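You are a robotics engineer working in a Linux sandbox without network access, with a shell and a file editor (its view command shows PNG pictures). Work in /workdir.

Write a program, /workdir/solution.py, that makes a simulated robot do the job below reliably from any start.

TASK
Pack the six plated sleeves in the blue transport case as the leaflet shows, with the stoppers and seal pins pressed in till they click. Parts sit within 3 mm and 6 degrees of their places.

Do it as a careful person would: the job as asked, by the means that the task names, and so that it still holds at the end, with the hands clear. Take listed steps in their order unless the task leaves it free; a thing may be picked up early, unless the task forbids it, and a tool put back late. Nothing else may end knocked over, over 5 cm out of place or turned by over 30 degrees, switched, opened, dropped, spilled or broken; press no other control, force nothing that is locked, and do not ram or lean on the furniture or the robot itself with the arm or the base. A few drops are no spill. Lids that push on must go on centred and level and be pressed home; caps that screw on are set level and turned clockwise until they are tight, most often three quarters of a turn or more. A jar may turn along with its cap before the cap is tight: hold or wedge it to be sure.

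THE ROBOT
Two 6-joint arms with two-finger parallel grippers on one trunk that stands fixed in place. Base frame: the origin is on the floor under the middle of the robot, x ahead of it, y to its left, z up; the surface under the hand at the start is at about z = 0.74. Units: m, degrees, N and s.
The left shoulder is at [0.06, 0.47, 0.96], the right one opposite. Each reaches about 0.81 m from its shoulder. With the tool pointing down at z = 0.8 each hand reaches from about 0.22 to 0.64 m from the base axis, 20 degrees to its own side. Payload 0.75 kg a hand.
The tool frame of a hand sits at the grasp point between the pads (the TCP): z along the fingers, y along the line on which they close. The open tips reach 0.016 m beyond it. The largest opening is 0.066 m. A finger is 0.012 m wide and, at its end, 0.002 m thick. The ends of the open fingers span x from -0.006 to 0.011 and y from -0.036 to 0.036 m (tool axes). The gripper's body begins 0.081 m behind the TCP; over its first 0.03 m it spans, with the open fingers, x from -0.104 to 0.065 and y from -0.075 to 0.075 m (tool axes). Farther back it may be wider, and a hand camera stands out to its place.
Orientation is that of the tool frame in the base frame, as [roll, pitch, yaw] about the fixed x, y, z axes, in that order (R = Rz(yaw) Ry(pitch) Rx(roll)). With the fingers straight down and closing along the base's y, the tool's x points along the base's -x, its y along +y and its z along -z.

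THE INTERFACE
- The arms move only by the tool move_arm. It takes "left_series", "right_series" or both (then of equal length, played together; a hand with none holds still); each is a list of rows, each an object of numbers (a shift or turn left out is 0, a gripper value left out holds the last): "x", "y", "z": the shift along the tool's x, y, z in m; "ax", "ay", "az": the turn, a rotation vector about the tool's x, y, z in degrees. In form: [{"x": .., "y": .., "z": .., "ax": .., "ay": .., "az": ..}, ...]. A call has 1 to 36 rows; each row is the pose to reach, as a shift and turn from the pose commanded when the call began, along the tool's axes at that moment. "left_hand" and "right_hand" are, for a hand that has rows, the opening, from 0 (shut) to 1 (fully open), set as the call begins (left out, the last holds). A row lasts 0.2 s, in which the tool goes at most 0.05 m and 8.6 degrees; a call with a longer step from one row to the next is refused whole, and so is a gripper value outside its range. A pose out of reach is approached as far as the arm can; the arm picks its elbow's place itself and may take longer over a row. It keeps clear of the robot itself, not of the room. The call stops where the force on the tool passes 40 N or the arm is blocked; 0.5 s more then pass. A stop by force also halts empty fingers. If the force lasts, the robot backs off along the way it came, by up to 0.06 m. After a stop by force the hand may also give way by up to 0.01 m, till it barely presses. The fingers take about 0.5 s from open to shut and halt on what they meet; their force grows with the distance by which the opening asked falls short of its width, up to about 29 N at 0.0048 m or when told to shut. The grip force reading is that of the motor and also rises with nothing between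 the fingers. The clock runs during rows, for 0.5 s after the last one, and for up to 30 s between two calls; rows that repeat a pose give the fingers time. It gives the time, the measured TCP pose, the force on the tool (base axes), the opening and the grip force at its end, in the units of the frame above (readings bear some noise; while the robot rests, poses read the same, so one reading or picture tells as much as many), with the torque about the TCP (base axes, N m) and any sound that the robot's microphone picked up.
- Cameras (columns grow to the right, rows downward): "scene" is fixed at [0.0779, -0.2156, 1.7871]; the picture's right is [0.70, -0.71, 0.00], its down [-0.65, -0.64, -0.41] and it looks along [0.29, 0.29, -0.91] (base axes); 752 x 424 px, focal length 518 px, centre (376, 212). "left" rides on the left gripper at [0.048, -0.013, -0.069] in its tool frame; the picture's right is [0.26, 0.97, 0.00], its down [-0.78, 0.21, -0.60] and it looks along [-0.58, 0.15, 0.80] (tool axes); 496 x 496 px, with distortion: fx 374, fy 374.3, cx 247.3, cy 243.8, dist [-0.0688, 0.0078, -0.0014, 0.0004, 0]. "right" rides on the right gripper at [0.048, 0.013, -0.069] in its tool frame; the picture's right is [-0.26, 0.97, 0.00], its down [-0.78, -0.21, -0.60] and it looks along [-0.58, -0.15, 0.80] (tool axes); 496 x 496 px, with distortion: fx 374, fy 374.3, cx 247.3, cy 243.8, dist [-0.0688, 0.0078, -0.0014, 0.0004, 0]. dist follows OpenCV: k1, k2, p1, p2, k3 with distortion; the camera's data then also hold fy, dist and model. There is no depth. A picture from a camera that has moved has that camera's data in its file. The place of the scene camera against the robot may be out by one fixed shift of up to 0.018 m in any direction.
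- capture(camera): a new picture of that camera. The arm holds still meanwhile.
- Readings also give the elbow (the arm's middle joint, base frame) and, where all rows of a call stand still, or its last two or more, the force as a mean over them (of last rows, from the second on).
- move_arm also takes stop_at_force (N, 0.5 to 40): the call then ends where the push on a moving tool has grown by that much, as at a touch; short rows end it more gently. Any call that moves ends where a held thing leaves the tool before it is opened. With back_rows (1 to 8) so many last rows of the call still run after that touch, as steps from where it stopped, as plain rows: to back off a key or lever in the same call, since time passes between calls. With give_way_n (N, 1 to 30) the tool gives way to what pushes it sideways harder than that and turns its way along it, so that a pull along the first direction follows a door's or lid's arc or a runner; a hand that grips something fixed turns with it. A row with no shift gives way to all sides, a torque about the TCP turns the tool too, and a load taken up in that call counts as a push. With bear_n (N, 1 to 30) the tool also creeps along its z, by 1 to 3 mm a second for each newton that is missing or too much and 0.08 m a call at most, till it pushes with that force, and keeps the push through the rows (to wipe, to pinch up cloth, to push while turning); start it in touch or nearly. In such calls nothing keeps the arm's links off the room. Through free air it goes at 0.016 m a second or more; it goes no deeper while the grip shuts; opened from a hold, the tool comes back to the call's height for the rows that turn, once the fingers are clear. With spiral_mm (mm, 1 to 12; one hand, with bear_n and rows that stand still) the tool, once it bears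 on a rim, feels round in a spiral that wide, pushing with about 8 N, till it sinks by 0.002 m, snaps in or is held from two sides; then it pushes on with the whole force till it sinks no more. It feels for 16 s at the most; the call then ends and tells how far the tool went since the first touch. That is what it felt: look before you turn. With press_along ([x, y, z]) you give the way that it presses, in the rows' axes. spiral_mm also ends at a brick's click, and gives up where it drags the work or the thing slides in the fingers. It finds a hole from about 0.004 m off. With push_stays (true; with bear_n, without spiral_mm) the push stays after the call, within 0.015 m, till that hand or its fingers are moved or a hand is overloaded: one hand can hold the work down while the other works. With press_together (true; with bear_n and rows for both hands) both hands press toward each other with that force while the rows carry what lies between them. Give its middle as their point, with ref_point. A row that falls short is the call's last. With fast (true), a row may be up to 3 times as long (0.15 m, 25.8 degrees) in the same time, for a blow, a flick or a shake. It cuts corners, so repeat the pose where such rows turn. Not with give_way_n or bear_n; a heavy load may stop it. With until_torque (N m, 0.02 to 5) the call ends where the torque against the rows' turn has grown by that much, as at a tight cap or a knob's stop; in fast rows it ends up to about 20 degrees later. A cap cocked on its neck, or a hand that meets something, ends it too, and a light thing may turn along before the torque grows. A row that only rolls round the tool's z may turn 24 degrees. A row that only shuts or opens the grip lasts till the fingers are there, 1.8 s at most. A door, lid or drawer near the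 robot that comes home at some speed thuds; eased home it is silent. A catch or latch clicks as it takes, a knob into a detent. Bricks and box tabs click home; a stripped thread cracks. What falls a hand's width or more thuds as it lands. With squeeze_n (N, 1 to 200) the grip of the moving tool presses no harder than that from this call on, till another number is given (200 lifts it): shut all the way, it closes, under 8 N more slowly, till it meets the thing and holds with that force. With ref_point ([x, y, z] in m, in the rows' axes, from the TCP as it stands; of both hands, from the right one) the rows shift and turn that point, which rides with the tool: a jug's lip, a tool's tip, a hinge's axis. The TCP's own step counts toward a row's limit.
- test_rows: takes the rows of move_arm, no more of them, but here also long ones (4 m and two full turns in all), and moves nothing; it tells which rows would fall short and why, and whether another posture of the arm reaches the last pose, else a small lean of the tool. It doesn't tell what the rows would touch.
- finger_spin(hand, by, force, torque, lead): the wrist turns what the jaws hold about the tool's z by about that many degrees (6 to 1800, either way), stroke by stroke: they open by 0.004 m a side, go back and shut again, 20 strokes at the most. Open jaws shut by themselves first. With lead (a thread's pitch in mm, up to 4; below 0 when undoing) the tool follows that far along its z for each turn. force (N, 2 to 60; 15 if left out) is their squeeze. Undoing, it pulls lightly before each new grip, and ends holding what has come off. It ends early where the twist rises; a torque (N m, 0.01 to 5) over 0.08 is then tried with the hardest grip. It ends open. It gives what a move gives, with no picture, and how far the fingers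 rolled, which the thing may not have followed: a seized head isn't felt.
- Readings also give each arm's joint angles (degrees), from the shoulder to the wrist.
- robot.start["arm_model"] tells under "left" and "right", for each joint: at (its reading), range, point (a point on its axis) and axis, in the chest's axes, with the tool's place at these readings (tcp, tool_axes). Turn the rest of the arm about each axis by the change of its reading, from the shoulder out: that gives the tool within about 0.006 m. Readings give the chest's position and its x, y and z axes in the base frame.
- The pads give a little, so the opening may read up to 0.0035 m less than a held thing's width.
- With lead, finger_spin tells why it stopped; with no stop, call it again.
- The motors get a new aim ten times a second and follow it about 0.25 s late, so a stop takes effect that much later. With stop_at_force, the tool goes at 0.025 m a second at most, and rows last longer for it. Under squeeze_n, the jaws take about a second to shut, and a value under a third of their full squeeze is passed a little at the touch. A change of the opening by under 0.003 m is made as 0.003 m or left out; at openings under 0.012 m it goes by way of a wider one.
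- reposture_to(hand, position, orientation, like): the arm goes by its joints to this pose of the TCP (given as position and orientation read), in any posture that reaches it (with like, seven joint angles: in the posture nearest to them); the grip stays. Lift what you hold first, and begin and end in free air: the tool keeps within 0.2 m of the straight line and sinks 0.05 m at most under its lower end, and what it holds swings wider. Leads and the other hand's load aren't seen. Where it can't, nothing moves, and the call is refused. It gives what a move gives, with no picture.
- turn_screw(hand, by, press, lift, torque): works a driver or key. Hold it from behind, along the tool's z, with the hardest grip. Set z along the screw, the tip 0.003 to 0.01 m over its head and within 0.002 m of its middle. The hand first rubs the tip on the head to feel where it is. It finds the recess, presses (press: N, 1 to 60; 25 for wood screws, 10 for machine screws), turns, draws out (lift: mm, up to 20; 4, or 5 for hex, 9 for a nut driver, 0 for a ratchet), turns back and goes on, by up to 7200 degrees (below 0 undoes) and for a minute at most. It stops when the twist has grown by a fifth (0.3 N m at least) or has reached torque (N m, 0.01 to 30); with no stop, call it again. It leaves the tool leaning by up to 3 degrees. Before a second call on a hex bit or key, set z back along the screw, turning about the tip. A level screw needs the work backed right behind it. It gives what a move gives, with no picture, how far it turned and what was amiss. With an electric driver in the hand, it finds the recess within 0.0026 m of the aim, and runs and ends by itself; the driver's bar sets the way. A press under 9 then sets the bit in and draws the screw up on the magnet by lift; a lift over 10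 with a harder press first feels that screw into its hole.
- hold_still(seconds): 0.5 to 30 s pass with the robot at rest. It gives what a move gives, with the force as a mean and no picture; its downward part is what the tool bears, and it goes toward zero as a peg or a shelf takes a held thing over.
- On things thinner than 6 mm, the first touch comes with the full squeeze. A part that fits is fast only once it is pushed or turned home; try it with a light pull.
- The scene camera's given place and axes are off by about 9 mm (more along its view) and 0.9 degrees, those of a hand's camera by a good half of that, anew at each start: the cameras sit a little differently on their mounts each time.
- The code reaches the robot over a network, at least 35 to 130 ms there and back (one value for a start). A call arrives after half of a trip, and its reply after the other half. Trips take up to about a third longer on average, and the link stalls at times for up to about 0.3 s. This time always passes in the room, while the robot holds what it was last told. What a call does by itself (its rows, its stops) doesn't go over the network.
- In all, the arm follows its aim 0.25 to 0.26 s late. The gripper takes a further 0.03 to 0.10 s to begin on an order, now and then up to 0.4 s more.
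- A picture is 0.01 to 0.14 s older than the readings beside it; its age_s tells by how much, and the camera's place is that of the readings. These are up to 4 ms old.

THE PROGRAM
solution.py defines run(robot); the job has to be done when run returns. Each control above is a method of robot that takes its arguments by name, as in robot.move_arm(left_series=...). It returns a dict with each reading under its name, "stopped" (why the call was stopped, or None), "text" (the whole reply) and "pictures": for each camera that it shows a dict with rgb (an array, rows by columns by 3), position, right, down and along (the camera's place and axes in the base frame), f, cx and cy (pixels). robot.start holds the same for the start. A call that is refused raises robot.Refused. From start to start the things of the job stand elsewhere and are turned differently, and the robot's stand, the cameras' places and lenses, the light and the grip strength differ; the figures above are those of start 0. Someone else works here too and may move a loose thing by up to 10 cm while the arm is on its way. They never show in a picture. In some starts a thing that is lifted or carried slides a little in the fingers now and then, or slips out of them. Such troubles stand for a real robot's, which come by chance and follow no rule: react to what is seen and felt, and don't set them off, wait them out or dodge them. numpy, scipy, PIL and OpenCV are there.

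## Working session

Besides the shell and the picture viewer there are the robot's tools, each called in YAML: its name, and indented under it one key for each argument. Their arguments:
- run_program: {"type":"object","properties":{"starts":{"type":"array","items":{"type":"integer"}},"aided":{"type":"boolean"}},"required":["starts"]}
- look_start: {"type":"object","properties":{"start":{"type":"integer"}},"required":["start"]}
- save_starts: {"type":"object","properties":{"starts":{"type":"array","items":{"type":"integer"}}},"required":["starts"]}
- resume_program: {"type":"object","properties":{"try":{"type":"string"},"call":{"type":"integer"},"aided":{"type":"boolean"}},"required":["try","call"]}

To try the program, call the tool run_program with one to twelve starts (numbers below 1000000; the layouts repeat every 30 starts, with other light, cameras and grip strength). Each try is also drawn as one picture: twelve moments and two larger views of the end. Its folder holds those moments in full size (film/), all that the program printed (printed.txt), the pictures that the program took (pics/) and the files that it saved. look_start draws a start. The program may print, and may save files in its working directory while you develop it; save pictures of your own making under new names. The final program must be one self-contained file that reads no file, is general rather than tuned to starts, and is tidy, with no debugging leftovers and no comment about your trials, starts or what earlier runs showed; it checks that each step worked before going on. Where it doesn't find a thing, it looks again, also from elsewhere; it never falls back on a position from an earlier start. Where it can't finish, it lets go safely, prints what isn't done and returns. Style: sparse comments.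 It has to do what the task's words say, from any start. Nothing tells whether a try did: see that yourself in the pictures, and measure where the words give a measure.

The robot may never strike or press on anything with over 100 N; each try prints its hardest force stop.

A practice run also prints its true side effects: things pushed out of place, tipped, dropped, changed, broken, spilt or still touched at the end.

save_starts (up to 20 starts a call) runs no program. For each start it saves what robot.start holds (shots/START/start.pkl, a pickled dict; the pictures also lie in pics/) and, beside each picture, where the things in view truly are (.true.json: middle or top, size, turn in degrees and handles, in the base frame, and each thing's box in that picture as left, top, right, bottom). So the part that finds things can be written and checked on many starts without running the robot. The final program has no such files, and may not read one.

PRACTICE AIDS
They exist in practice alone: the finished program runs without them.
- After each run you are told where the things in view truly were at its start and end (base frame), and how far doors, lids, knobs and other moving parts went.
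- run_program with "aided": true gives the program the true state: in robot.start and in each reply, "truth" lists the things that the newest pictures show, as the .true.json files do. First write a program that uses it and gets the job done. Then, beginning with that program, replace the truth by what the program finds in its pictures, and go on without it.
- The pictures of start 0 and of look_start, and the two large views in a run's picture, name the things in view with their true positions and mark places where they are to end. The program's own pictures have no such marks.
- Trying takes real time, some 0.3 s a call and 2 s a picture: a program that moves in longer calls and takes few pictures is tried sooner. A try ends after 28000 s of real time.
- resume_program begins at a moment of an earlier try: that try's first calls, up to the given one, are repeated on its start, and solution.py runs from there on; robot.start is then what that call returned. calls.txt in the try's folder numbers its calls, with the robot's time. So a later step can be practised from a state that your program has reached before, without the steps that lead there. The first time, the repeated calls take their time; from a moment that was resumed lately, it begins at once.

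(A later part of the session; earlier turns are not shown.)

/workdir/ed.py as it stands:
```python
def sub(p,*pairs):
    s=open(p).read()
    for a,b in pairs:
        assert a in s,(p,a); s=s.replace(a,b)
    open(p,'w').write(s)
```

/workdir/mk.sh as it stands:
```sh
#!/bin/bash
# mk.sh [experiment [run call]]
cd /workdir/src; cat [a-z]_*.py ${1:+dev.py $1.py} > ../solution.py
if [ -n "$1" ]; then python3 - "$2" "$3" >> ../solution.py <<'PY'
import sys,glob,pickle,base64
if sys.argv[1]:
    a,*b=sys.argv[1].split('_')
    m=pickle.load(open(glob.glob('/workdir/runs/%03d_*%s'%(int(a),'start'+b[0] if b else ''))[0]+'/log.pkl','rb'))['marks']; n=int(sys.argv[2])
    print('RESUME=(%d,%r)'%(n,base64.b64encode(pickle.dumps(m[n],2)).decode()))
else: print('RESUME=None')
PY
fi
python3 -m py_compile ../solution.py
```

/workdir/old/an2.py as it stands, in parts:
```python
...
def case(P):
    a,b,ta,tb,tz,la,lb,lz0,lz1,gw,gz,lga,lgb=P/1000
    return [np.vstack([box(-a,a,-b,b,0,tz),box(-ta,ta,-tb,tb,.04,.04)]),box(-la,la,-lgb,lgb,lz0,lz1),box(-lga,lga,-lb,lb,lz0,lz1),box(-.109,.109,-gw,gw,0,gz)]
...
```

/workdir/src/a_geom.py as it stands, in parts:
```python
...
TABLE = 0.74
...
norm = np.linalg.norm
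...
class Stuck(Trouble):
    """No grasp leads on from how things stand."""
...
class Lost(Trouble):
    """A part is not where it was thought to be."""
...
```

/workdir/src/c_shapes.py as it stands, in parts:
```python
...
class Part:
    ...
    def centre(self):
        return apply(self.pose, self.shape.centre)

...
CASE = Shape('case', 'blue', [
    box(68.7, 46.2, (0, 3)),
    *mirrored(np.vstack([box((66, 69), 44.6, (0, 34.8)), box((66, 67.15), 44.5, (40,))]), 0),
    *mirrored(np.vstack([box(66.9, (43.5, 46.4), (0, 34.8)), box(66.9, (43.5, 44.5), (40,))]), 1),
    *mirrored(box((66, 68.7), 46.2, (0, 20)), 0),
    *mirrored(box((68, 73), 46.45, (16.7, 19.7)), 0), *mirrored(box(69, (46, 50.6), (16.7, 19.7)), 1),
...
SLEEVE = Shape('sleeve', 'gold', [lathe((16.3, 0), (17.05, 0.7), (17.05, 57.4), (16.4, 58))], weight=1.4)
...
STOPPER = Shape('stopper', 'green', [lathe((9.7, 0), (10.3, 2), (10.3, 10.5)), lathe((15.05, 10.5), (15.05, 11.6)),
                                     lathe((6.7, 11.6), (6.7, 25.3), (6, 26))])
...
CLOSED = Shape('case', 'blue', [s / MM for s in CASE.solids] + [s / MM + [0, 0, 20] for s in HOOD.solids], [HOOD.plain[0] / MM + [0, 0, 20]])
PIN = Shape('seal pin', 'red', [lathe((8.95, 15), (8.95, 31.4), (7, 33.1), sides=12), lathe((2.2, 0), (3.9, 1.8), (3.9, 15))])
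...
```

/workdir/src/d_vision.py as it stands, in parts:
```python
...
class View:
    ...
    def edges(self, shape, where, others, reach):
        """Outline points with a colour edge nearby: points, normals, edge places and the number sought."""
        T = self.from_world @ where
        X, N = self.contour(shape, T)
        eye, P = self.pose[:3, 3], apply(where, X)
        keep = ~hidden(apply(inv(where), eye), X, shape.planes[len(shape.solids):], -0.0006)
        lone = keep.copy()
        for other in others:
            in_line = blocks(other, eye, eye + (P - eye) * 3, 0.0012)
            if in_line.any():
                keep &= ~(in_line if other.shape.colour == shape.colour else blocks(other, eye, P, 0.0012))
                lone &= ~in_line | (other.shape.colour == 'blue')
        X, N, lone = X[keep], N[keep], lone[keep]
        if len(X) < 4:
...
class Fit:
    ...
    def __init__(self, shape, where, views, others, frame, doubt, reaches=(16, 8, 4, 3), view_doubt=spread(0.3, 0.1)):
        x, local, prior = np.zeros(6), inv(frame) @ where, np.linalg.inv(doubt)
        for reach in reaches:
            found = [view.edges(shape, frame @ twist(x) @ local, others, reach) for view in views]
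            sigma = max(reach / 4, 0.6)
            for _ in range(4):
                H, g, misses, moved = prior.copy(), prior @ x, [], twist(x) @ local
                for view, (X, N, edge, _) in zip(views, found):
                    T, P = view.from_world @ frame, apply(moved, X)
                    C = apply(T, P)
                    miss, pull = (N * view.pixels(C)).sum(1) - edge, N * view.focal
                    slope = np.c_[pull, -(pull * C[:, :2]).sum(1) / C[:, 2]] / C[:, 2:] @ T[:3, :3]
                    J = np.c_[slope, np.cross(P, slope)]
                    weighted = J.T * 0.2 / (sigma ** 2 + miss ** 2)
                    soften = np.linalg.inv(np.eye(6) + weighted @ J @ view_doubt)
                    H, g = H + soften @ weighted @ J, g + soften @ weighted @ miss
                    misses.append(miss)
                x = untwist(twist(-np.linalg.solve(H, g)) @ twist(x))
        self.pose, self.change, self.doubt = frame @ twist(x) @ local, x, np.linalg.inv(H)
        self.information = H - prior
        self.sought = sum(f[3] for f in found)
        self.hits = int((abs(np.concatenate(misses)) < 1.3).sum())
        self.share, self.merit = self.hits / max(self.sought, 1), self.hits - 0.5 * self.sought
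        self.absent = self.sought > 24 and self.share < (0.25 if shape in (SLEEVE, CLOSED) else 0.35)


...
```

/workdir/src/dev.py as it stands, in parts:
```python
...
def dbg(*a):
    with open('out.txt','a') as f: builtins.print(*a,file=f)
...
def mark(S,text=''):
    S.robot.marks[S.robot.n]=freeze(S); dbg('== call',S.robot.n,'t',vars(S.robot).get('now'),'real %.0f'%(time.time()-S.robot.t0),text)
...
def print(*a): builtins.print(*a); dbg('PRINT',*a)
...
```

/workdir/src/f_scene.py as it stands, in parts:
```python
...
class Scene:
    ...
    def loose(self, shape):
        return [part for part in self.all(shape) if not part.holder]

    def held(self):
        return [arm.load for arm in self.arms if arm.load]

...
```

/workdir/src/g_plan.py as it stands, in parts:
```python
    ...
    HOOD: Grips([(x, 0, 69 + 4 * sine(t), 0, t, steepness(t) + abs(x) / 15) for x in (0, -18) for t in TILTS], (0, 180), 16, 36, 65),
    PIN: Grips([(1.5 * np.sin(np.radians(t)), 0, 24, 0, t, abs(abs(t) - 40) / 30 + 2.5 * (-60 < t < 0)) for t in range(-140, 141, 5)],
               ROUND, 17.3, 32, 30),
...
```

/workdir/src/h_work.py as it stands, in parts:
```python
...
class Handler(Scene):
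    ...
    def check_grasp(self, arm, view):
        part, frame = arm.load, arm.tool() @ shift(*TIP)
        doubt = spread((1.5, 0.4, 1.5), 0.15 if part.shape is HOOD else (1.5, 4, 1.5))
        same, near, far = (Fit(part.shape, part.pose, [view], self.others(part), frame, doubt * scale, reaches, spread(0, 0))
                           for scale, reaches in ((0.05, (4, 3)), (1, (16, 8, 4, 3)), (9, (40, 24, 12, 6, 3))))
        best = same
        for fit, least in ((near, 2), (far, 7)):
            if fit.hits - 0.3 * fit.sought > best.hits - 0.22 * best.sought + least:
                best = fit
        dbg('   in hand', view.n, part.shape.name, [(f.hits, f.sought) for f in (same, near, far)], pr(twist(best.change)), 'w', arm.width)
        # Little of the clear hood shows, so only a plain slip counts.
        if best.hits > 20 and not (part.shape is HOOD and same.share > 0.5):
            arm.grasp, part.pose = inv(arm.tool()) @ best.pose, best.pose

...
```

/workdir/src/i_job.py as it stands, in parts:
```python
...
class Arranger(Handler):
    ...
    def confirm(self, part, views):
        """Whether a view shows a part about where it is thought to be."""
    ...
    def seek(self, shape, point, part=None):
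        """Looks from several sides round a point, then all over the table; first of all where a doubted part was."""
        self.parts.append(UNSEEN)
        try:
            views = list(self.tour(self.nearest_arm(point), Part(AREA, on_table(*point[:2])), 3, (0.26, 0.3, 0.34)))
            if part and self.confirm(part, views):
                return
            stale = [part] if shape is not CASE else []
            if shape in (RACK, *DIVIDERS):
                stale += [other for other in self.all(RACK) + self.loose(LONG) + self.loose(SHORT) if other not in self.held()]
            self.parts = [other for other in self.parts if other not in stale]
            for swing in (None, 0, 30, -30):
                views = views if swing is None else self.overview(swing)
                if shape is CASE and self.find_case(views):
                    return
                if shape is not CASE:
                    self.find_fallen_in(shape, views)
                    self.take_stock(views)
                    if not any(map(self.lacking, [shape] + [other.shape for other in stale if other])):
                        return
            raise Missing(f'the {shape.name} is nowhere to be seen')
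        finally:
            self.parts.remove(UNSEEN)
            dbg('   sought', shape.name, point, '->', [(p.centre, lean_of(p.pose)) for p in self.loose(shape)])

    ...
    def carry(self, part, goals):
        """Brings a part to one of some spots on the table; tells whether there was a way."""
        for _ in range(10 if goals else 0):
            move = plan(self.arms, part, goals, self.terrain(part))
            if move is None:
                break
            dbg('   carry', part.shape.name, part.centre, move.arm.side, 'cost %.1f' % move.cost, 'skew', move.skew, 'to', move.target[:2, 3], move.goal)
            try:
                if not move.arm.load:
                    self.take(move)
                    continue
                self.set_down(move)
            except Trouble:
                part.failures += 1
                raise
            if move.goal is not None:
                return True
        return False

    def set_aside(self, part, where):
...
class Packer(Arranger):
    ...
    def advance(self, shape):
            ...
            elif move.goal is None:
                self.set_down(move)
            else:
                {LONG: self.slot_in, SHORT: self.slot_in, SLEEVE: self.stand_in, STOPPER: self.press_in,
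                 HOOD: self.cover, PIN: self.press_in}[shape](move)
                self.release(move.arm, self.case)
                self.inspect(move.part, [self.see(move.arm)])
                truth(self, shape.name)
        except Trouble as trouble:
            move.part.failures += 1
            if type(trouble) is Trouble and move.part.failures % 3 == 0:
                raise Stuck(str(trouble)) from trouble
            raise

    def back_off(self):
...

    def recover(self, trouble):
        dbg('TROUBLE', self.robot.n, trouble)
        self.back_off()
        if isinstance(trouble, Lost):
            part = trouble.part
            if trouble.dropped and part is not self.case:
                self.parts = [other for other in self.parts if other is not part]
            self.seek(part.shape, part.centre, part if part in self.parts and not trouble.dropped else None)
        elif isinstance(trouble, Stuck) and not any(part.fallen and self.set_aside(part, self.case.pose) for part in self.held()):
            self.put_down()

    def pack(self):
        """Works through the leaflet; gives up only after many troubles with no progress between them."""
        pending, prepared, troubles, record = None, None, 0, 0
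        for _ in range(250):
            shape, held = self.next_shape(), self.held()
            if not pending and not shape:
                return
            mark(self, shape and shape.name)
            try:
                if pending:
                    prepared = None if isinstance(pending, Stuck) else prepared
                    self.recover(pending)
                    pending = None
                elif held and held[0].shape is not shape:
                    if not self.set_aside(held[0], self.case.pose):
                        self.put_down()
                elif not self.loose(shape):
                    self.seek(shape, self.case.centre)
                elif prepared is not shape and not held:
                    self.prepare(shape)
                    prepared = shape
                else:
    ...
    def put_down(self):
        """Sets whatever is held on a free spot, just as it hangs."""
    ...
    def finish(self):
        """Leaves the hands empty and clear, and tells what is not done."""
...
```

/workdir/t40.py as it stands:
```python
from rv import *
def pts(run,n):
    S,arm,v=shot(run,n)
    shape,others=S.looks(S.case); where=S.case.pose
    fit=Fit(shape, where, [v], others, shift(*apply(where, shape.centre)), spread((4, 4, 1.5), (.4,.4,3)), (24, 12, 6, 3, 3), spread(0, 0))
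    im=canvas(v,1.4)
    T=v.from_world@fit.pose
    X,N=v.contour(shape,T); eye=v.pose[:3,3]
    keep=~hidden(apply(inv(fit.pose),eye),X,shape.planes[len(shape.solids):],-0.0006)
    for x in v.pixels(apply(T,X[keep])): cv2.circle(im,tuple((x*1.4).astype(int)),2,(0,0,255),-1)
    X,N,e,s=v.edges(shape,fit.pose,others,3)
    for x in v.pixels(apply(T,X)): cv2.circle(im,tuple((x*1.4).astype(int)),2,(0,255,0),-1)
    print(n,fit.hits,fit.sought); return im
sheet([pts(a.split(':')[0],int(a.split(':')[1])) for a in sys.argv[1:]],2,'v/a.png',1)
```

```bash
cd /workdir && cat > /tmp/e1.py <<'EOF'
import sys; sys.path.insert(0,'/workdir')
from ed import sub
sub('/workdir/src/d_vision.py',("shape.planes[len(shape.solids):], -0.0006)","shape.planes[len(shape.solids):], 0.0012)"))
sub('/workdir/src/h_work.py',("for fit, least in ((near, 2), (far, 7)):","for fit, least in ((near, 2), (far, 12 if part.shape is PIN else 7)):"))
sub('/workdir/src/g_plan.py',("2.5 * (-60 < t < 0)","3.5 * (-60 < t < 0)"))
sub('/workdir/src/i_job.py',
("""        except Trouble as trouble:
            move.part.failures += 1
            if type(trouble) is Trouble and move.part.failures % 3 == 0:
                raise Stuck(str(trouble)) from trouble
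            raise
""","""        except Trouble:
            move.part.failures += 1
            raise
"""),
("""    def recover(self, trouble):
        dbg('TROUBLE', self.robot.n, trouble)
""","""    def recover(self, trouble):
        \"\"\"Finds what was lost, and gives up a grasp that leads nowhere; tells whether the step has to begin anew.\"\"\"
        dbg('TROUBLE', self.robot.n, trouble)
"""),
("""        elif isinstance(trouble, Stuck) and not any(part.fallen and self.set_aside(part, self.case.pose) for part in self.held()):
            self.put_down()
""","""        stuck = isinstance(trouble, Stuck) or any(part.failures % 3 == 0 < part.failures for part in self.held())
        if stuck and not any(part.fallen and self.set_aside(part, self.case.pose) for part in self.held()):
            self.put_down()
        return stuck
"""),
("""                    prepared = None if isinstance(pending, Stuck) else prepared
                    self.recover(pending)
                    pending = None
""","""                    prepared = None if self.recover(pending) else prepared
                    pending = None
"""))
EOF
python3 /tmp/e1.py && ./mk.sh e10 28_24 821 && for r in 28_19:675 28_20:871 28_23:479; do d=runs/0${r%%:*}; d=${d/_/_start}; n=${r##*:}; echo "--- $r"; grep -v -E 'settle|TRUE|bring|lower' $d/out.txt | grep -B12 -A12 "TROUBLE $n" | cut -c1-190; done
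```

```text
--- 28_19:675
   gripped 0.0125 [-0.4  0.   0.2  0.1  0.  -0.6] q [ 34.3   67.71  45.91  46.37  26.57 -58.28]
   in hand 666 stopper [(33, 64), (44, 63), (45, 62)] [-0.6 -0.2 -0.1  0.4  0.  -0.4] w 0.0125
== call 666 t 1269.0 real 1106 stopper
   right [0.61 0.   0.78] goal 0 cost 6.9 skew 0 grasp [ 0.   0.  18.1] tilt 50
   in hand 668 stopper [(47, 63), (51, 64), (50, 65)] [ 0.1  0.  -0.  -0.  -0.3  0. ] w 0.0125
   measure 668 case 19 32 [ 0.8 -0.8  0.1 -0.   0.  -2.5] sd [1.94 1.93 1.27]
   measure 668 bore 25 43 [-1.1  2.7  0.1 -0.1  0.1 -0. ] sd [0.55 1.17 0.67]
   off [-0.2 -0.5 -1.4  0.2 -0.1 -0. ]
   HOP stopper 0 8.9
   in hand 675 stopper [(42, 63), (42, 62), (47, 62)] [-0.  -0.  -0.   0.  -0.1  0. ] w 0.0125
   measure 675 case 10 30 [ 1.  -0.7  0.  -0.  -0.  -0.5] sd [2.33 2.04 1.3 ]
== call 675 t 1284.8 real 1130 stopper
TROUBLE 675 lost sight of the case
   measure 680 case 180 191 [-1.1  0.1 -0.7  0.  -0.   1.2] sd [0.56 0.29 0.75]
   sought case [0.47 0.02 0.76] -> [(array([0.47, 0.02, 0.76]), np.float64(0.0))]
== call 686 t 1336.3 real 1188 stopper
   right [0.51 0.05 0.83] goal 0 cost 7.3 skew 0 grasp [ 0.   0.  18.1] tilt 50
   in hand 692 stopper [(41, 63), (46, 62), (50, 63)] [ 0.   0.   0.  -0.  -0.2  0. ] w 0.0125
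   measure 692 case 11 29 [ 1.5 -0.7  0.2 -0.  -0.  -1.4] sd [2.41 2.1  1.28]
   measure 692 bore 25 42 [ 2.1 -0.2 -0.2 -0.   0.1  0. ] sd [0.62 1.19 0.69]
   off [-2.2 -0.9 -1.4 -0.2 -0.2  0.2]
   HOP stopper 5 9.9
   in hand 697 stopper [(39, 63), (49, 62), (49, 64)] [-0.   0.   0.3 -0.  -1.8  0.1] w 0.0125
   measure 697 case 13 35 [ 1.3 -0.7  0.2 -0.  -0.  -1.1] sd [2.37 2.08 1.29]
   measure 697 bore 30 49 [ 0.4  0.7 -0.6 -0.1  0.1 -0. ] sd [0.55 1.18 0.71]
--- 28_20:871
   in hand 840 hood [(63, 68), (63, 68), (64, 68)] [-0.1  0.  -0.3  0.  -0.   0. ] w 0.0154
   off [ 0.1 -1.3  0.9 -0.2 -0.1 -0.4]
   HOP hood 0 -0.5
   measure 866 case 41 41 [ 0.6 -1.8 -0.4  0.  -0.1  0.4] sd [0.46 1.98 0.99]
   measure 866 hood 40 40 [-0.6 -0.2 -0.6  0.  -0.1 -0.4] sd [0.41 1.98 0.99]
   SEAT [-1.2 -0.3 19.4 -0.1 -0.  -0.1]
== call 867 t 1568.2 real 1351 seal pin
  workload 2.6817610976084674 [] 0
== call 867 t 1568.2 real 1351 seal pin
   right [ 0.48 -0.13  0.75] goal 0 cost 10.1 skew 0 grasp [ 1.3  0.  24. ] tilt 60
   measure 871 seal pin 0 67 [0. 0. 0. 0. 0. 0.] sd [4.  4.  1.5]
== call 871 t 1588.7 real 1361 seal pin
TROUBLE 871 lost sight of the seal pin
   measure 876 seal pin 0 28 [0. 0. 0. 0. 0. 0.] sd [4.  4.  1.5]
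   measure 880 seal pin 0 26 [0. 0. 0. 0. 0. 0.] sd [4.  4.  1.5]
   measure 883 seal pin 0 24 [0. 0. 0. 0. 0. 0.] sd [4.  4.  1.5]
   measure 876 seal pin 0 0 [0. 0. 0. 0. 0. 0.] sd [4.  4.  1.5]
   measure 880 seal pin 0 21 [0. 0. 0. 0. 0. 0.] sd [4.  4.  1.5]
   measure 883 seal pin 1 21 [-0.  -1.3 -0.2  0.  -0.  -0. ] sd [3.53 2.74 1.44]
   measure 876 seal pin 0 0 [0. 0. 0. 0. 0. 0.] sd [4.  4.  1.5]
   measure 880 seal pin 0 0 [0. 0. 0. 0. 0. 0.] sd [4.  4.  1.5]
   measure 883 seal pin 0 0 [0. 0. 0. 0. 0. 0.] sd [4.  4.  1.5]
   sought seal pin [ 0.48 -0.13  0.75] -> [(array([0.3 , 0.28, 0.75]), np.float64(89.9985391892178)), (array([ 0.53, -0.17,  0.75]), np.float64(90.01095814535752))]
== call 883 t 1634.0 real 1385 seal pin
   right [ 0.53 -0.17  0.75] goal 0 cost 7.3 skew 0 grasp [ 1.1  0.  24. ] tilt 50
--- 28_23:479
   in hand 454 sleeve [(69, 99), (70, 99), (64, 98)] [ 0.   0.  -0.1 -0.   0.6  0. ] w 0.0336
   measure 454 case 68 74 [-0.3  0.2  0.3 -0.1 -0.1  0.1] sd [0.23 0.19 0.31]
   off [-0.9  1.8  1.1  0.2  0.7  0. ]
   measure 467 case 78 80 [-0.7  0.2  0.6 -0.  -0.1  0.1] sd [0.22 0.19 0.28]
   measure 467 bore 39 49 [-0.4  0.  -0.1 -0.  -0.   0. ] sd [0.46 0.28 0.91]
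   SEAT [  -0.3  -22.2    3.9   -0.    -0.  -130.1]
== call 468 t 901.9 real 745 sleeve
   left [0.33 0.41 0.77] goal 0 cost 5.8 skew 0 grasp [ 0. -0. 50.] tilt 10
   measure 470 sleeve 97 111 [ 0.4 -0.4 -0.5  0.  -0.1 -0. ] sd [0.29 0.24 0.33]
   measure 472 sleeve 72 109 [-0.2  0.  -0.2  0.1 -0.2  0. ] sd [0.23 0.21 0.47]
   gripped 0.0 [ 1.1  1.5 -0.  -0.4  0.3  0.1] q [-17.63   5.7  140.48  14.79  27.86 -56.59]
== call 479 t 921.1 real 759 sleeve
TROUBLE 479 lost sight of the sleeve
   measure 483 sleeve 0 52 [0. 0. 0. 0. 0. 0.] sd [4.  4.  1.5]
   measure 485 sleeve 0 51 [0. 0. 0. 0. 0. 0.] sd [4.  4.  1.5]
   measure 489 sleeve 0 50 [0. 0. 0. 0. 0. 0.] sd [4.  4.  1.5]
   measure 483 bore 0 0 [0. 0. 0. 0. 0. 0.] sd [4.  4.  1.5]
   measure 485 bore 0 9 [0. 0. 0. 0. 0. 0.] sd [4.  4.  1.5]
   measure 489 bore 0 0 [0. 0. 0. 0. 0. 0.] sd [4.  4.  1.5]
   sought sleeve [0.34 0.41 0.77] -> [(array([0.42, 0.41, 0.77]), np.float64(0.026256309930615018))]
== call 489 t 959.8 real 793 sleeve
   left [0.42 0.41 0.77] goal 0 cost 5.6 skew 0 grasp [ 0.  0. 50.] tilt 10
   measure 492 sleeve 102 110 [-0.4 -0.6  0.3 -0.1  0.1  0. ] sd [0.36 0.12 0.34]
   measure 494 sleeve 72 108 [-0.2  0.1  0.1 -0.  -0.2  0. ] sd [0.29 0.13 0.48]
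   gripped 0.0339 [-0.2  0.4 -0.4 -0.  -0.1 -0.2] q [ -9.68  15.13 125.21   2.44  29.24 -11.25]
```

resume_program:
  try: "028_start24"
  call: 821
  aided: true

```text
start 24: the program ran to its end; ended at 1656 s after 49 calls; force stops 0; side effects: none; picture: runs/029_start24/film.png
truly, at the start (base frame, m): transport case middle [0.521, 0.015, 0.76], turned -180.0 degrees; long divider middle [0.607, 0.171, 0.765], turned -87.0 degrees; short divider middle [0.537, 0.167, 0.765], turned -87.0 degrees; short divider middle [0.572, 0.169, 0.765], turned -87.0 degrees; plated sleeve middle [0.338, 0.201, 0.769], turned -49.0 degrees; plated sleeve middle [0.319, 0.379, 0.769], turned -172.0 degrees; plated sleeve middle [0.439, 0.325, 0.769], turned 5.0 degrees; plated sleeve middle [0.368, 0.066, 0.769], turned -5.0 degrees; plated sleeve middle [0.351, 0.139, 0.769], turned -70.0 degrees; plated sleeve middle [0.47, 0.226, 0.769], turned -143.0 degrees; clear hood middle [0.558, -0.329, 0.784], turned -110.0 degrees; green stopper middle [0.3, 0.059, 0.753], turned -89.0 degrees; green stopper middle [0.375, -0.319, 0.753], turned 114.0 degrees; green stopper middle [0.43, -0.282, 0.753], turned -97.0 degrees; green stopper middle [0.331, -0.205, 0.753], turned 28.0 degrees; green stopper middle [0.562, -0.166, 0.753], turned 18.0 degrees
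truly, at the end (base frame, m): transport case middle [0.449, 0.083, 0.76], turned 92.0 degrees; long divider middle [0.449, 0.083, 0.761], turned -88.0 degrees; short divider middle [0.449, 0.105, 0.761], turned 2.0 degrees; short divider middle [0.45, 0.06, 0.761], turned 2.0 degrees; plated sleeve middle [0.424, 0.127, 0.773], turned -46.0 degrees; plated sleeve middle [0.471, 0.084, 0.773], turned -156.0 degrees; plated sleeve middle [0.427, 0.082, 0.773], turned -19.0 degrees; plated sleeve middle [0.47, 0.129, 0.773], turned 7.0 degrees; plated sleeve middle [0.428, 0.038, 0.773], turned -77.0 degrees; plated sleeve middle [0.473, 0.038, 0.773], turned -136.0 degrees; clear hood middle [0.449, 0.083, 0.804], turned -88.0 degrees; green stopper middle [0.424, 0.127, 0.805], turned -86.0 degrees; green stopper middle [0.47, 0.129, 0.805], turned 158.0 degrees; green stopper middle [0.427, 0.082, 0.805], turned 41.0 degrees; green stopper middle [0.471, 0.084, 0.805], turned 154.0 degrees; green stopper middle [0.473, 0.038, 0.805], turned 67.0 degrees
The case is packed and sealed.
```

```bash
cd /workdir && grep -v -E 'settle|TRUE|bring' runs/029_start24/out.txt | cut -c1-170; python3 t40.py 28_19:668 28_19:675 >/dev/null; python3 rv.py 28_19 2 1.3 -675 675 && echo ok
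```

```text
== call 821 t None real 0 seal pin
  workload 2.690051851288849 [] 0
== call 821 t None real 0 seal pin
   left [ 0.35 -0.11  0.75] goal 0 cost 10.9 skew 0 grasp [ 1.1 -0.  24. ] tilt 50
   measure 826 seal pin 58 63 [ 0.  -0.7  0.3 -0.  -0.   0.7] sd [0.5  0.47 0.72]
   measure 828 seal pin 51 72 [ 0.3  0.4  0.4 -0.  -0.1 -0.2] sd [0.54 0.26 0.49]
   gripped 0.0164 [-0.5  0.2 -0.2 -0.1  0.1 -0.3] q [-71.72  55.02  68.84  50.08  33.83 -74.97]
   in hand 836 seal pin [(21, 35), (21, 35), (25, 33)] [-0.4 -0.  -0.1 -0.   0.2  0. ] w 0.0164
== call 836 t 1599.8 real 24 seal pin
   left [ 0.35 -0.11  0.78] goal 0 cost 8.4 skew 0 grasp [ 1.1 -0.  24. ] tilt 50
   in hand 839 seal pin [(27, 38), (35, 42), (37, 43)] [-0.  -0.  -0.3  0.2 -3.2  0.4] w 0.0164
   measure 839 case 23 29 [ 0.1 -0.5 -0.  -0.1 -0.  -1.5] sd [2.15 0.37 1.49]
   off [-1.3 -2.3 -0.9  0.2  3.7 -0.2]
   in hand 843 seal pin [(35, 43), (34, 42), (35, 42)] [ 0.   0.  -0.   0.   0.1  0. ] w 0.0164
   measure 843 case 22 27 [-0.6 -0.4 -0.  -0.1  0.  -0.4] sd [2.23 0.38 1.49]
   off [-0.1 -1.1  0.7  0.6  1.8  0.7]
    lower [-0.57  0.86 12.58] Fz 3.0
    lower [ 0.47  0.34 10.38] Fz 5.1
    lower [0.51 0.64 8.99] Fz 6.2
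    lower [0.87 0.46 8.19] Fz 10.1
   HOP seal pin 0 10.2
   [call 861] None ['heard: snap']
    press 16 [-1.17  0.29 -9.27] F [-1.3 -2.  14.8] 1
   measure 865 case 60 77 [-0.1  0.1 -0.6 -0.1 -0.   0.6] sd [0.82 0.4  1.18]
   measure 865 seal pin 31 31 [ 1.1 -0.   0.6  0.   0.   0. ] sd [0.5  0.34 1.17]
   SEAT [-98.    0.3   9.3  -0.    0.  -37.8]
PRINT The case is packed and sealed.
== call 870 t 1656.1 real 105 end
end real 105 cpu 2 ['VmHWM:\t  162888 kB\n']
ok
```

View /workdir/v/a.png

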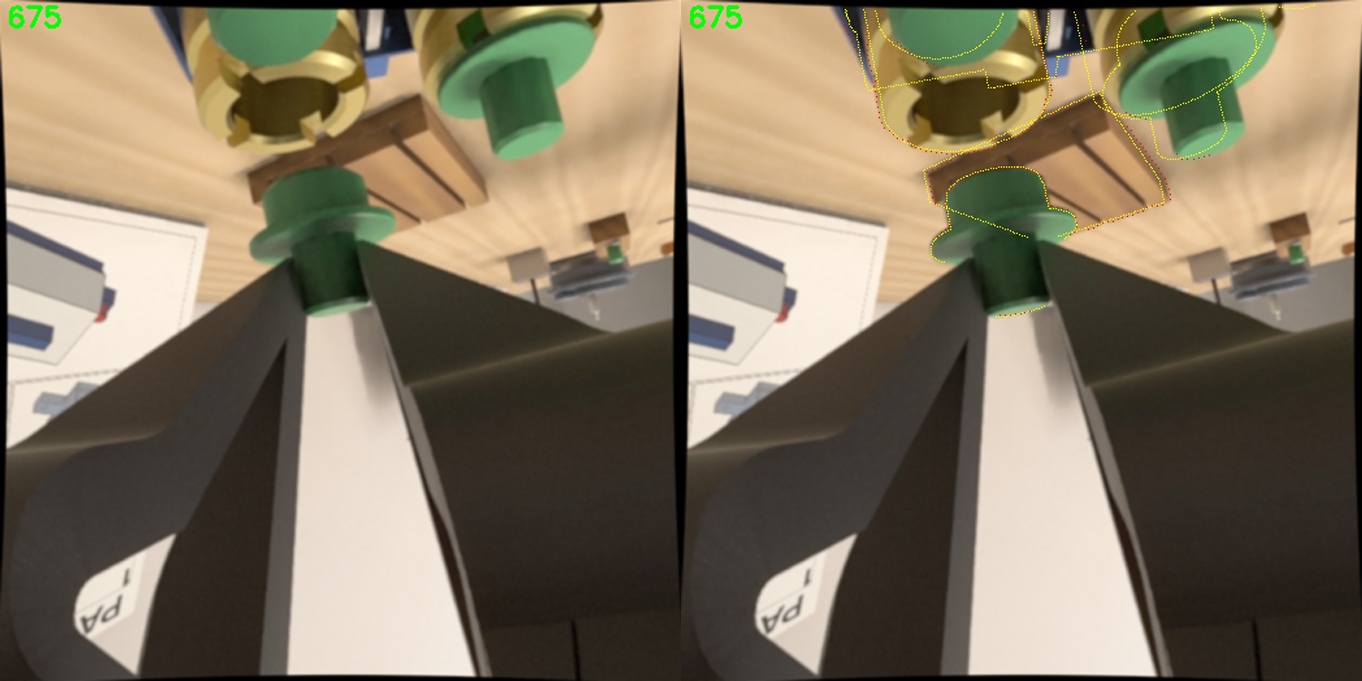

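```bash
cd /workdir && grep -E "slipped|left the tool|thud" runs/*/out.txt | cut -c1-170; ls runs | sed 's/_.*//' | uniq -c | tr '\n' ' '; cat src/e11.py src/e12.py src/e13.py
```

```text
runs/018_start0/out.txt:   [call 729] stopped in row 4 (right hand): the held thing left the tool; the commanded pose is now the measured one ['stops so far: 6, the harde
runs/023_start2/out.txt:   [call 855] None ['heard: thud, thud']
runs/024_start10/out.txt:   [call 161] None ['heard: thud, thud']
runs/024_start16/out.txt:   [call 405] None ['heard: thud, thud']
runs/024_start16/out.txt:   [call 538] None ['heard: thud']
runs/024_start28/out.txt:   [call 455] stopped in row 7 (left hand): the held thing left the tool; the commanded pose is now the measured one []
runs/024_start28/out.txt:TROUBLE 455 the sleeve slipped from the hand
runs/025_start29/out.txt:   [call 449] stopped in row 4 (left hand): the held thing left the tool; the commanded pose is now the measured one []
runs/025_start29/out.txt:TROUBLE 449 the sleeve slipped from the hand
runs/027_start17/out.txt:   [call 351] stopped in row 7 (left hand): the held thing left the tool; the commanded pose is now the measured one []
runs/027_start17/out.txt:TROUBLE 351 the sleeve slipped from the hand
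      1 002       1 004       3 005       1 006       1 007       1 008       1 009       1 010       1 011       1 012       1 013       1 014       1 015       1 016       2 017       2 018       1 019       6 020       6 021       1 022       7 023       7 024       8 025       1 026       8 027       8 028       1 029 def main(S):
    rng=np.random.default_rng(0); S.parts=[]
    for A in S.arms: S.park(A)
    A=S.arms[1]; base=np.array([45,38.,70,-2,44,3]); A.follow([A.q+(base-A.q)*k for k in ease(20)])
    c0=base+A.droop(base); E=np.eye(6)
    def up(c,mm): return A.ik(shift(z=mm*MM)@A.fk(c))
    def rep(c):
        A.command=c; A.sync()
    V={'none':lambda c:A.send([c,c,c]),'j6':lambda c:A.send([c+1.2*E[5],c,c]),'j2':lambda c:A.send([c-.25*E[1],c,c]),'j2x2':lambda c:A.send([c-.2*E[1],c+.2*E[1],c-.2*E[1],c,c]),
       'z2':lambda c:A.send([up(c,2),c,c]),'j2big':lambda c:A.send([c-.6*E[1],c,c]),'rep':rep}
    for name,f in V.items():
        for step in (0,.25):
            e=[];d=[];p=[]
            for k in range(10):
                c=c0+step*rng.uniform(-1,1,6)*[0,0,0,1,1,1]; f(c); e.append(A.q-c); d.append(c-c0); p.append((apply(A.fk(A.q),TIP)-apply(A.fk(c),TIP))*1e3)
            e,d,p=map(np.array,(e,d,p)); dbg('%-6s'%name,step,'sd',e.std(0),'tip',p.std(0),'gain',(1+((e-e.mean(0))*(d-d.mean(0))).sum(0)/(d.var(0)*10+1e-9))[3:] if step else '',S.robot.now)
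def rel(S,arm):
    x=S.robot.capture(camera=arm.side); T=x['truth']; mid=apply(arm.tool()@arm.grasp,STOPPER.centre)
    st=min([t for t in T if 'stopper' in t['name']],key=lambda t:norm(np.array(t['centre'])-mid))
    sl=min([t for t in T if 'sleeve' in t['name']],key=lambda t:norm(np.array(t['centre'])-mid))
    dbg('  REL',S.robot.n,(np.array(st['centre'])-sl['centre'])*1e3,st['foot_top_z'],st['tilt'],'sleeve',sl['centre'],sl['tilt'])
def main(S):
    arm=[a for a in S.arms if a.load][0]; part=arm.load
    goals=[S.case.pose@s for s in S.open_seats(STOPPER)]
    move=plan(S.arms,part,goals,S.terrain(part))
    target=S.line_up(move,shift(z=.0235))
    for r,a in [(0,0)]+[(1.6,a) for a in range(0,360,60)]+[(3,a) for a in range(0,360,60)]:
        aimed=shift(*apply(turn('z',a),[r*MM,0,0]))@target
        dbg('TRY',(aimed-target)[:2,3]*1e3)
        S.hold_at(arm,shift(z=.0135)@aimed)
        S.lower(arm,shift(z=.002)@aimed); rel(S,arm)
        S.bring(arm,shift(z=.02)@aimed,learn=False)
    aimed=shift(.002,.002)@target
    S.hold_at(arm,shift(z=.0135)@aimed); rel(S,arm)
    down=arm.fk(arm.command)[:3,:3].T@[0,0,-1]
    x=S.robot.move_arm(**{arm.side+'_series':[{}]*3},bear_n=22,spiral_mm=5,press_along=down.tolist())
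    arm.note(x); dbg(x['text']); dbg(pr(inv(target)@arm.tool()@arm.grasp)); rel(S,arm)
def main(S):
    import re
    rng=np.random.default_rng(1); A=S.arms[0]; out=[]
    here=A.fk(A.q)
    while len(out)<700:
        T=aim(rng.uniform(-180,180),rng.uniform(-62,62))
        w=np.array([rng.uniform(.08,.30),rng.uniform(-.2,.3),1.06])
        T[:3,3]=w+A.hand*T[:3,2]
        P=shift(z=-np.arange(34)*.007)@T
        q=A.ik(P); ok=np.cumprod((A.slack(q)>1)&(P[:,2,3]>.74)).sum()
        if ok<18: continue
        mid=A.fk(np.linspace(A.q,q[0],3)[1:2])
        steps=untwist(inv(here)@np.concatenate([mid,P[:ok]])); steps[:,3:]=np.degrees(steps[:,3:])
        try: x=S.robot.r.test_rows(left_series=[dict(zip(('x','y','z','ax','ay','az'),s.tolist())) for s in steps])
        except S.robot.Refused as e: x={'text':'refused '+str(e)}
        out.append((q[:ok],x['text']))
    pickle.dump(out,open('body.pkl','wb'))
    for o in out[:8]: dbg(o[1][:400])
```

```bash
cd /workdir && for r in 024_start28:455 025_start29:449 027_start17:351; do d=runs/${r%%:*}; n=${r##*:}; echo "--- $r"; grep -v -E 'settle|TRUE|bring|lower|measure' $d/out.txt | grep -B4 -A5 "TROUBLE $n" | cut -c1-420; done; grep -h "in hand" runs/02[3-8]_*/out.txt | python3 -c "
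import sys,re,numpy as np
for l in sys.stdin:
    v=np.array(re.findall(r'\] \[(.*)\] w',l)[0].split(),float)
    if np.linalg.norm(v[:3])>2.5 or np.linalg.norm(v[3:])>6: print(l.rstrip())
" | head -50
```

```text
--- 024_start28:455
   in hand 454 sleeve [(115, 125), (114, 125), (117, 125)] [ 0.   0.1 -0.5 -0.6  0.9  0.4] w 0.0338
== call 454 t 895.1 real 701 sleeve
   left [ 0.33 -0.1   0.8 ] goal 2 cost 5.3 skew 0 grasp [-0.  0. 50.] tilt 30
== call 455 t 897.5 real 702 sleeve
TROUBLE 455 the sleeve slipped from the hand
   sought sleeve [ 0.34 -0.1   0.88] -> [(array([ 0.64, -0.24,  0.77]), np.float64(0.01248735201102827)), (array([ 0.6 , -0.09,  0.77]), np.float64(0.0048668036541005336))]
== call 556 t 1121.4 real 850 sleeve
TROUBLE 556 the sleeve is nowhere to be seen
== call 556 t 1121.4 real 850 sleeve
   right [ 0.64 -0.24  0.77] goal None cost 7.7 skew 0 grasp [ 0.  0. 50.] tilt 25
--- 025_start29:449
   in hand 448 sleeve [(101, 131), (95, 132), (94, 131)] [-0.7 -0.  -0.5  0.1 -0.1  0. ] w 0.0335
== call 448 t 911.4 real 782 sleeve
   left [ 0.37 -0.03  0.8 ] goal 0 cost 4.5 skew 0 grasp [ 0. -0. 50.] tilt 20
== call 449 t 913.4 real 784 sleeve
TROUBLE 449 the sleeve slipped from the hand
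   sought sleeve [ 0.37 -0.03  0.84] -> [(array([ 0.37, -0.03,  0.77]), np.float64(0.019167605874505514))]
== call 460 t 947.8 real 807 sleeve
   left [ 0.37 -0.03  0.77] goal 0 cost 4.5 skew 0 grasp [ 0. -0. 50.] tilt 20
   gripped 0.0338 [ 0.4  0.3 -0.1 -0.1  0.1  0.4] q [-57.57  43.54  75.02  -0.16  42.04  -0.42]
   in hand 476 sleeve [(93, 133), (95, 133), (96, 133)] [-0.2 -0.  -0.3  0.2  0.6 -0.1] w 0.0338
--- 027_start17:351
== call 339 t 687.5 real 533 sleeve
   left [0.47 0.33 0.77] goal 1 cost 4.5 skew 0 grasp [ 0.  0. 50.] tilt 20
   gripped 0.0337 [ 0.5 -0.4  0.   0.1  0.1 -0.4] q [-23.11  21.98 115.95  23.56  28.27 -47.8 ]
== call 351 t 706.5 real 545 sleeve
TROUBLE 351 the sleeve slipped from the hand
   [call 357] None ['left hand out of reach, approached as far as the arm can: row 29 (row 29: joint 5 at its end (1 is at the shoulder); short by 0.004 m and 1.0 degrees)']
   [call 358] None ['left hand out of reach, approached as far as the arm can: row 1 (row 1: joint 5 at its end (1 is at the shoulder); short by 0.005 m and 2.0 degrees)']
   [call 359] None ['left hand out of reach, approached as far as the arm can: row 2 (row 2: joint 5 at its end (1 is at the shoulder); short by 0.008 m and 2.0 degrees)']
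   sought sleeve [0.47 0.33 0.8 ] -> [(array([0.39, 0.3 , 0.77]), np.float64(0.02125090718674675)), (array([0.31, 0.37, 0.77]), np.float64(0.04215192631448703))]
== call 359 t 729.3 real 558 sleeve
   in hand 122 case [(59, 170), (177, 177), (176, 177)] [ 2.4  0.5  3.2 -0.4  4.7  0.5] w 0.0022
   in hand 619 stopper [(0, 7), (8, 8), (8, 8)] [-2.2  0.1 -1.7 -0.  -0.5  0. ] w 0.0125
   in hand 147 hood [(14, 98), (47, 100), (75, 104)] [ 5.1 -0.9  7.7  1.8  2.5 -0.6] w 0.0156
   in hand 263 seal pin [(1, 38), (15, 37), (35, 36)] [-6.1  0.3  2.2  0.3  0.5  0.4] w 0.0164
   in hand 657 hood [(33, 55), (49, 62), (55, 61)] [ 2.3 -0.2  1.3 -0.9  5.4 -0.1] w 0.0156
   in hand 909 hood [(6, 126), (60, 125), (106, 135)] [ 2.2 -1.9 -2.6  4.4 -2.6 -1.6] w 0.0154
   in hand 912 hood [(64, 124), (65, 125), (86, 116)] [ 1.5  2.3 -3.  -4.2  3.3  2.1] w 0.0154
   in hand 702 hood [(31, 47), (31, 47), (44, 46)] [ 0.5 -0.5  1.2  1.6  6.   0.6] w 0.0155
   in hand 298 sleeve [(29, 105), (80, 106), (78, 107)] [ 0.8 -0.   3.6  0.1  0.3 -0.3] w 0.0336
   in hand 323 sleeve [(49, 114), (76, 114), (75, 113)] [ 2.1 -0.3  1.9  0.2 -0.7 -0.2] w 0.0337
   in hand 697 hood [(74, 125), (104, 130), (105, 130)] [-2.3 -0.4  1.8  0.   0.  -0. ] w 0.0155
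   in hand 699 hood [(53, 106), (85, 112), (86, 111)] [-2.3 -0.4  1.8  0.1 -0.  -0.1] w 0.0155
   in hand 870 seal pin [(47, 61), (52, 64), (60, 62)] [-1.2  0.4  2.7  0.7  3.4  0.4] w 0.0166
   in hand 361 sleeve [(22, 137), (93, 139), (91, 140)] [ 2.9 -0.3  3.3 -0.3 -1.1 -0.2] w 0.0335
   in hand 725 hood [(19, 113), (62, 117), (66, 120)] [ 2.4  0.1 -2.4 -0.  -0.  -0. ] w 0.0154
   in hand 836 seal pin [(19, 35), (19, 35), (30, 34)] [-0.9 -0.   2.3  2.9  8.8  2.7] w 0.0165
   in hand 920 seal pin [(0, 32), (20, 37), (26, 39)] [ 2.5  0.   0.6 -0.1 -0.6 -0.1] w 0.0163
   in hand 942 seal pin [(0, 32), (18, 37), (28, 41)] [ 2.5  0.   0.5 -0.1 -0.8 -0.1] w 0.0165
   in hand 953 seal pin [(1, 32), (18, 38), (23, 40)] [ 2.4  0.   0.8 -0.1 -0.  -0. ] w 0.0165
   in hand 964 seal pin [(1, 32), (19, 38), (26, 42)] [ 2.5  0.   0.4 -0.2 -1.4 -0.1] w 0.0165
   in hand 975 seal pin [(0, 32), (18, 38), (25, 42)] [ 2.5  0.   0.4 -0.2 -1.6 -0.1] w 0.0165
```

```bash
cd /workdir && grep -v -E 'settle|bring|lower|measure' runs/024_start28/out.txt | awk '/TROUBLE 455/{p=1} p' | cut -c1-220 | head -50; ls runs/024_start28 runs/024_start28/film; grep -c . runs/024_start28/calls.txt
```

```text
TROUBLE 455 the sleeve slipped from the hand
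   sought sleeve [ 0.34 -0.1   0.88] -> [(array([ 0.64, -0.24,  0.77]), np.float64(0.01248735201102827)), (array([ 0.6 , -0.09,  0.77]), np.float64(0.0048668036541005336))]
== call 556 t 1121.4 real 850 sleeve
TROUBLE 556 the sleeve is nowhere to be seen
== call 556 t 1121.4 real 850 sleeve
   right [ 0.64 -0.24  0.77] goal None cost 7.7 skew 0 grasp [ 0.  0. 50.] tilt 25
   gripped 0.0335 skew 0 [-0.2  0.1 -0.9 -0.1  0.5  0.1] q [22.57 48.12 67.27 -2.37 40.71 -4.46]
   in hand 570 sleeve [(86, 111), (87, 112), (88, 112)] [ 0.  -0.  -0.1  0.1 -0.5 -0. ] w 0.0335
== call 570 t 1147.3 real 869 sleeve
   right [ 0.64 -0.24  0.79] goal None cost 7.6 skew 0 grasp [ 0.  0. 50.] tilt 25
   in hand 572 sleeve [(82, 112), (85, 112), (85, 112)] [-0.   0.  -0.   0.1  0.  -0. ] w 0.0335
   off [ 1.7  0.4  3.3 -0.  -0.6  0.1]
== call 577 t 1163.5 real 886 sleeve
   left [0.34 0.06 0.77] goal 1 cost 3.7 skew 0 grasp [ 0.  0. 50.] tilt 0
   gripped 0.0338 skew 0 [ 0.8  0.  -0.3  0.1 -0.1 -0.5] q [-55.05  39.52  79.4   -2.64  62.33  -0.62]
   in hand 592 sleeve [(52, 91), (55, 91), (55, 90)] [ 0.  -0.   0.2 -0.  -0.2 -0. ] w 0.0338
== call 592 t 1196.1 real 908 sleeve
   left [0.34 0.06 0.79] goal 1 cost 3.7 skew 0 grasp [ 0.  0. 50.] tilt 0
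   in hand 594 sleeve [(35, 52), (36, 51), (35, 52)] [ 0.1 -0.   0.1 -0.1  0.2  0. ] w 0.0338
   off [ 0.4  0.6 -1.5 -0.1  0.1  0. ]
   SEAT [  45.4  -23.5    3.8   -0.     0.  -129.6]
   TRUE plated sleeve [ 45. -23.  13.] 89.0 [0.744, 0.802]
   TRUE plated sleeve [-45. -23.  13.] 338.0 [0.744, 0.802]
   TRUE plated sleeve [-2. 24. 13.] 93.0 [0.744, 0.802]
   TRUE plated sleeve [ -0. -22.  13.] 166.0 [0.744, 0.802]
== call 613 t 1226.0 real 938 sleeve
   right [ 0.6  -0.09  0.77] goal None cost 8.6 skew 0 grasp [ 0.  0. 50.] tilt 30
   gripped 0.0335 skew 0 [ 0.7 -0.4 -0.7  0.1  0.2 -0.1] q [36.77 52.11 61.56 -7.45 37.33  4.33]
   in hand 626 sleeve [(83, 110), (80, 110), (80, 109)] [ 0.3 -0.   0.1  0.  -0.  -0. ] w 0.0335
== call 626 t 1255.9 real 967 sleeve
   right [ 0.6  -0.09  0.79] goal None cost 8.1 skew 0 grasp [ 0.  0. 50.] tilt 30
   in hand 628 sleeve [(76, 103), (78, 103), (77, 103)] [-0.  -0.  -0.1 -0.  -0.2  0. ] w 0.0335
   off [ 1.5  0.2  0.7 -0.  -0.3  0.2]
== call 632 t 1270.0 real 980 sleeve
   left [0.3  0.1  0.77] goal 0 cost 4.0 skew 0 grasp [ 0.  0. 50.] tilt 0
   gripped 0.0338 skew 0 [ 0.1  0.2 -0.8  0.2 -0.2 -0.2] q [-56.3   30.62  96.15  -2.78  54.24  -1.48]
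   in hand 647 sleeve [(58, 92), (59, 92), (58, 92)] [-0.  -0.   0.1  0.  -0.  -0. ] w 0.0338
== call 647 t 1302.2 real 1002 sleeve
   left [0.3  0.1  0.79] goal 0 cost 4.0 skew 0 grasp [ 0.  0. 50.] tilt 0
   in hand 649 sleeve [(80, 93), (82, 93), (80, 93)] [ 0.1 -0.  -0.1 -0.   0.5  0. ] w 0.0338
   off [-0.4 -0.8  0.8  0.5 -0.2 -0. ]
   SEAT [ -45.2   23.     3.4    0.     0.  -120.2]
   TRUE plated sleeve [ 45. -23.  13.] 89.0 [0.744, 0.802]
   TRUE plated sleeve [-45. -23.  13.] 338.0 [0.744, 0.802]
   TRUE plated sleeve [-45.  23.  13.] 124.0 [0.744, 0.802]
   TRUE plated sleeve [-2. 24. 13.] 93.0 [0.744, 0.802]
   TRUE plated sleeve [ -0. -22.  13.] 166.0 [0.744, 0.802]
== call 665 t 1327.3 real 1024 sleeve
   sought sleeve [0.34 0.28 0.76] -> []
== call 764 t 1545.3 real 1178 sleeve
runs/024_start28:
calls.txt
film
film.png
log.pkl
out.txt
pics
printed.txt
solution.py

runs/024_start28/film:
00_0s.png
01_93s.png
02_214s.png
03_517s.png
04_823s.png
05_1024s.png
06_1328s.png
07_1822s.png
08_2368s.png
09_2913s.png
10_3403s.png
11_3922s.png
1776
```

View /workdir/runs/024_start28/film.png

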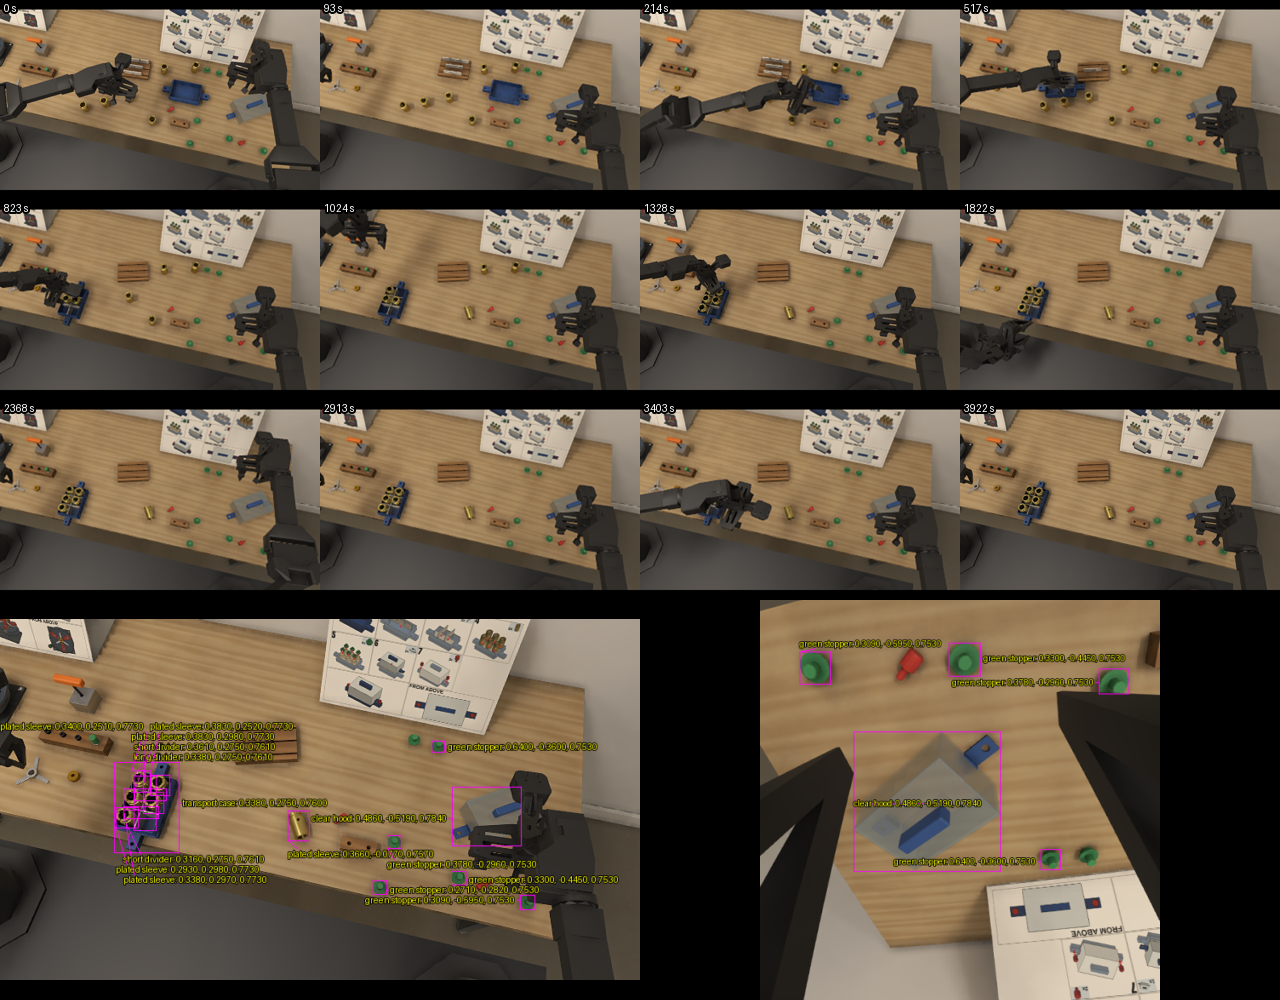

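```bash
cd /workdir && cat > /tmp/e2.py <<'EOF'
import sys; sys.path.insert(0,'/workdir')
from ed import sub
sub('/workdir/src/d_vision.py',("self.absent = self.sought > 24 and self.share < (0.25 if shape in (SLEEVE, CLOSED) else 0.35)",
 "self.absent = self.sought > (45 if shape in (CASE, CLOSED) else 24) and self.share < (0.25 if shape in (SLEEVE, CLOSED) else 0.35)"))
sub('/workdir/src/i_job.py',
("""            if part and self.confirm(part, views):
                return
""","""            if part and part.holder and not self.confirm(self.case, views):
                shape, part = CASE, None
            if part and self.confirm(part, views):
                return
"""))
EOF
python3 /tmp/e2.py
cat > src/e14.py <<'EOF'
class Enough(Exception): pass
_next=Packer.next_shape
def nxt(S):
    s=_next(S)
    if s is STOPPER: raise Enough()
    return s
Packer.next_shape=nxt
def main(S):
    try:
        for p in S.loose(SLEEVE):
            if p.centre[2]>TABLE+.05 and p not in S.held(): S.recover(Lost(p,dropped=True))
        S.pack()
    except (Trouble,S.robot.Refused,Enough) as t: print('Giving up:',t)
    S.finish(); mark(S,'end')
EOF
./mk.sh e14 24_28 455
```

```text
(no output)
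```

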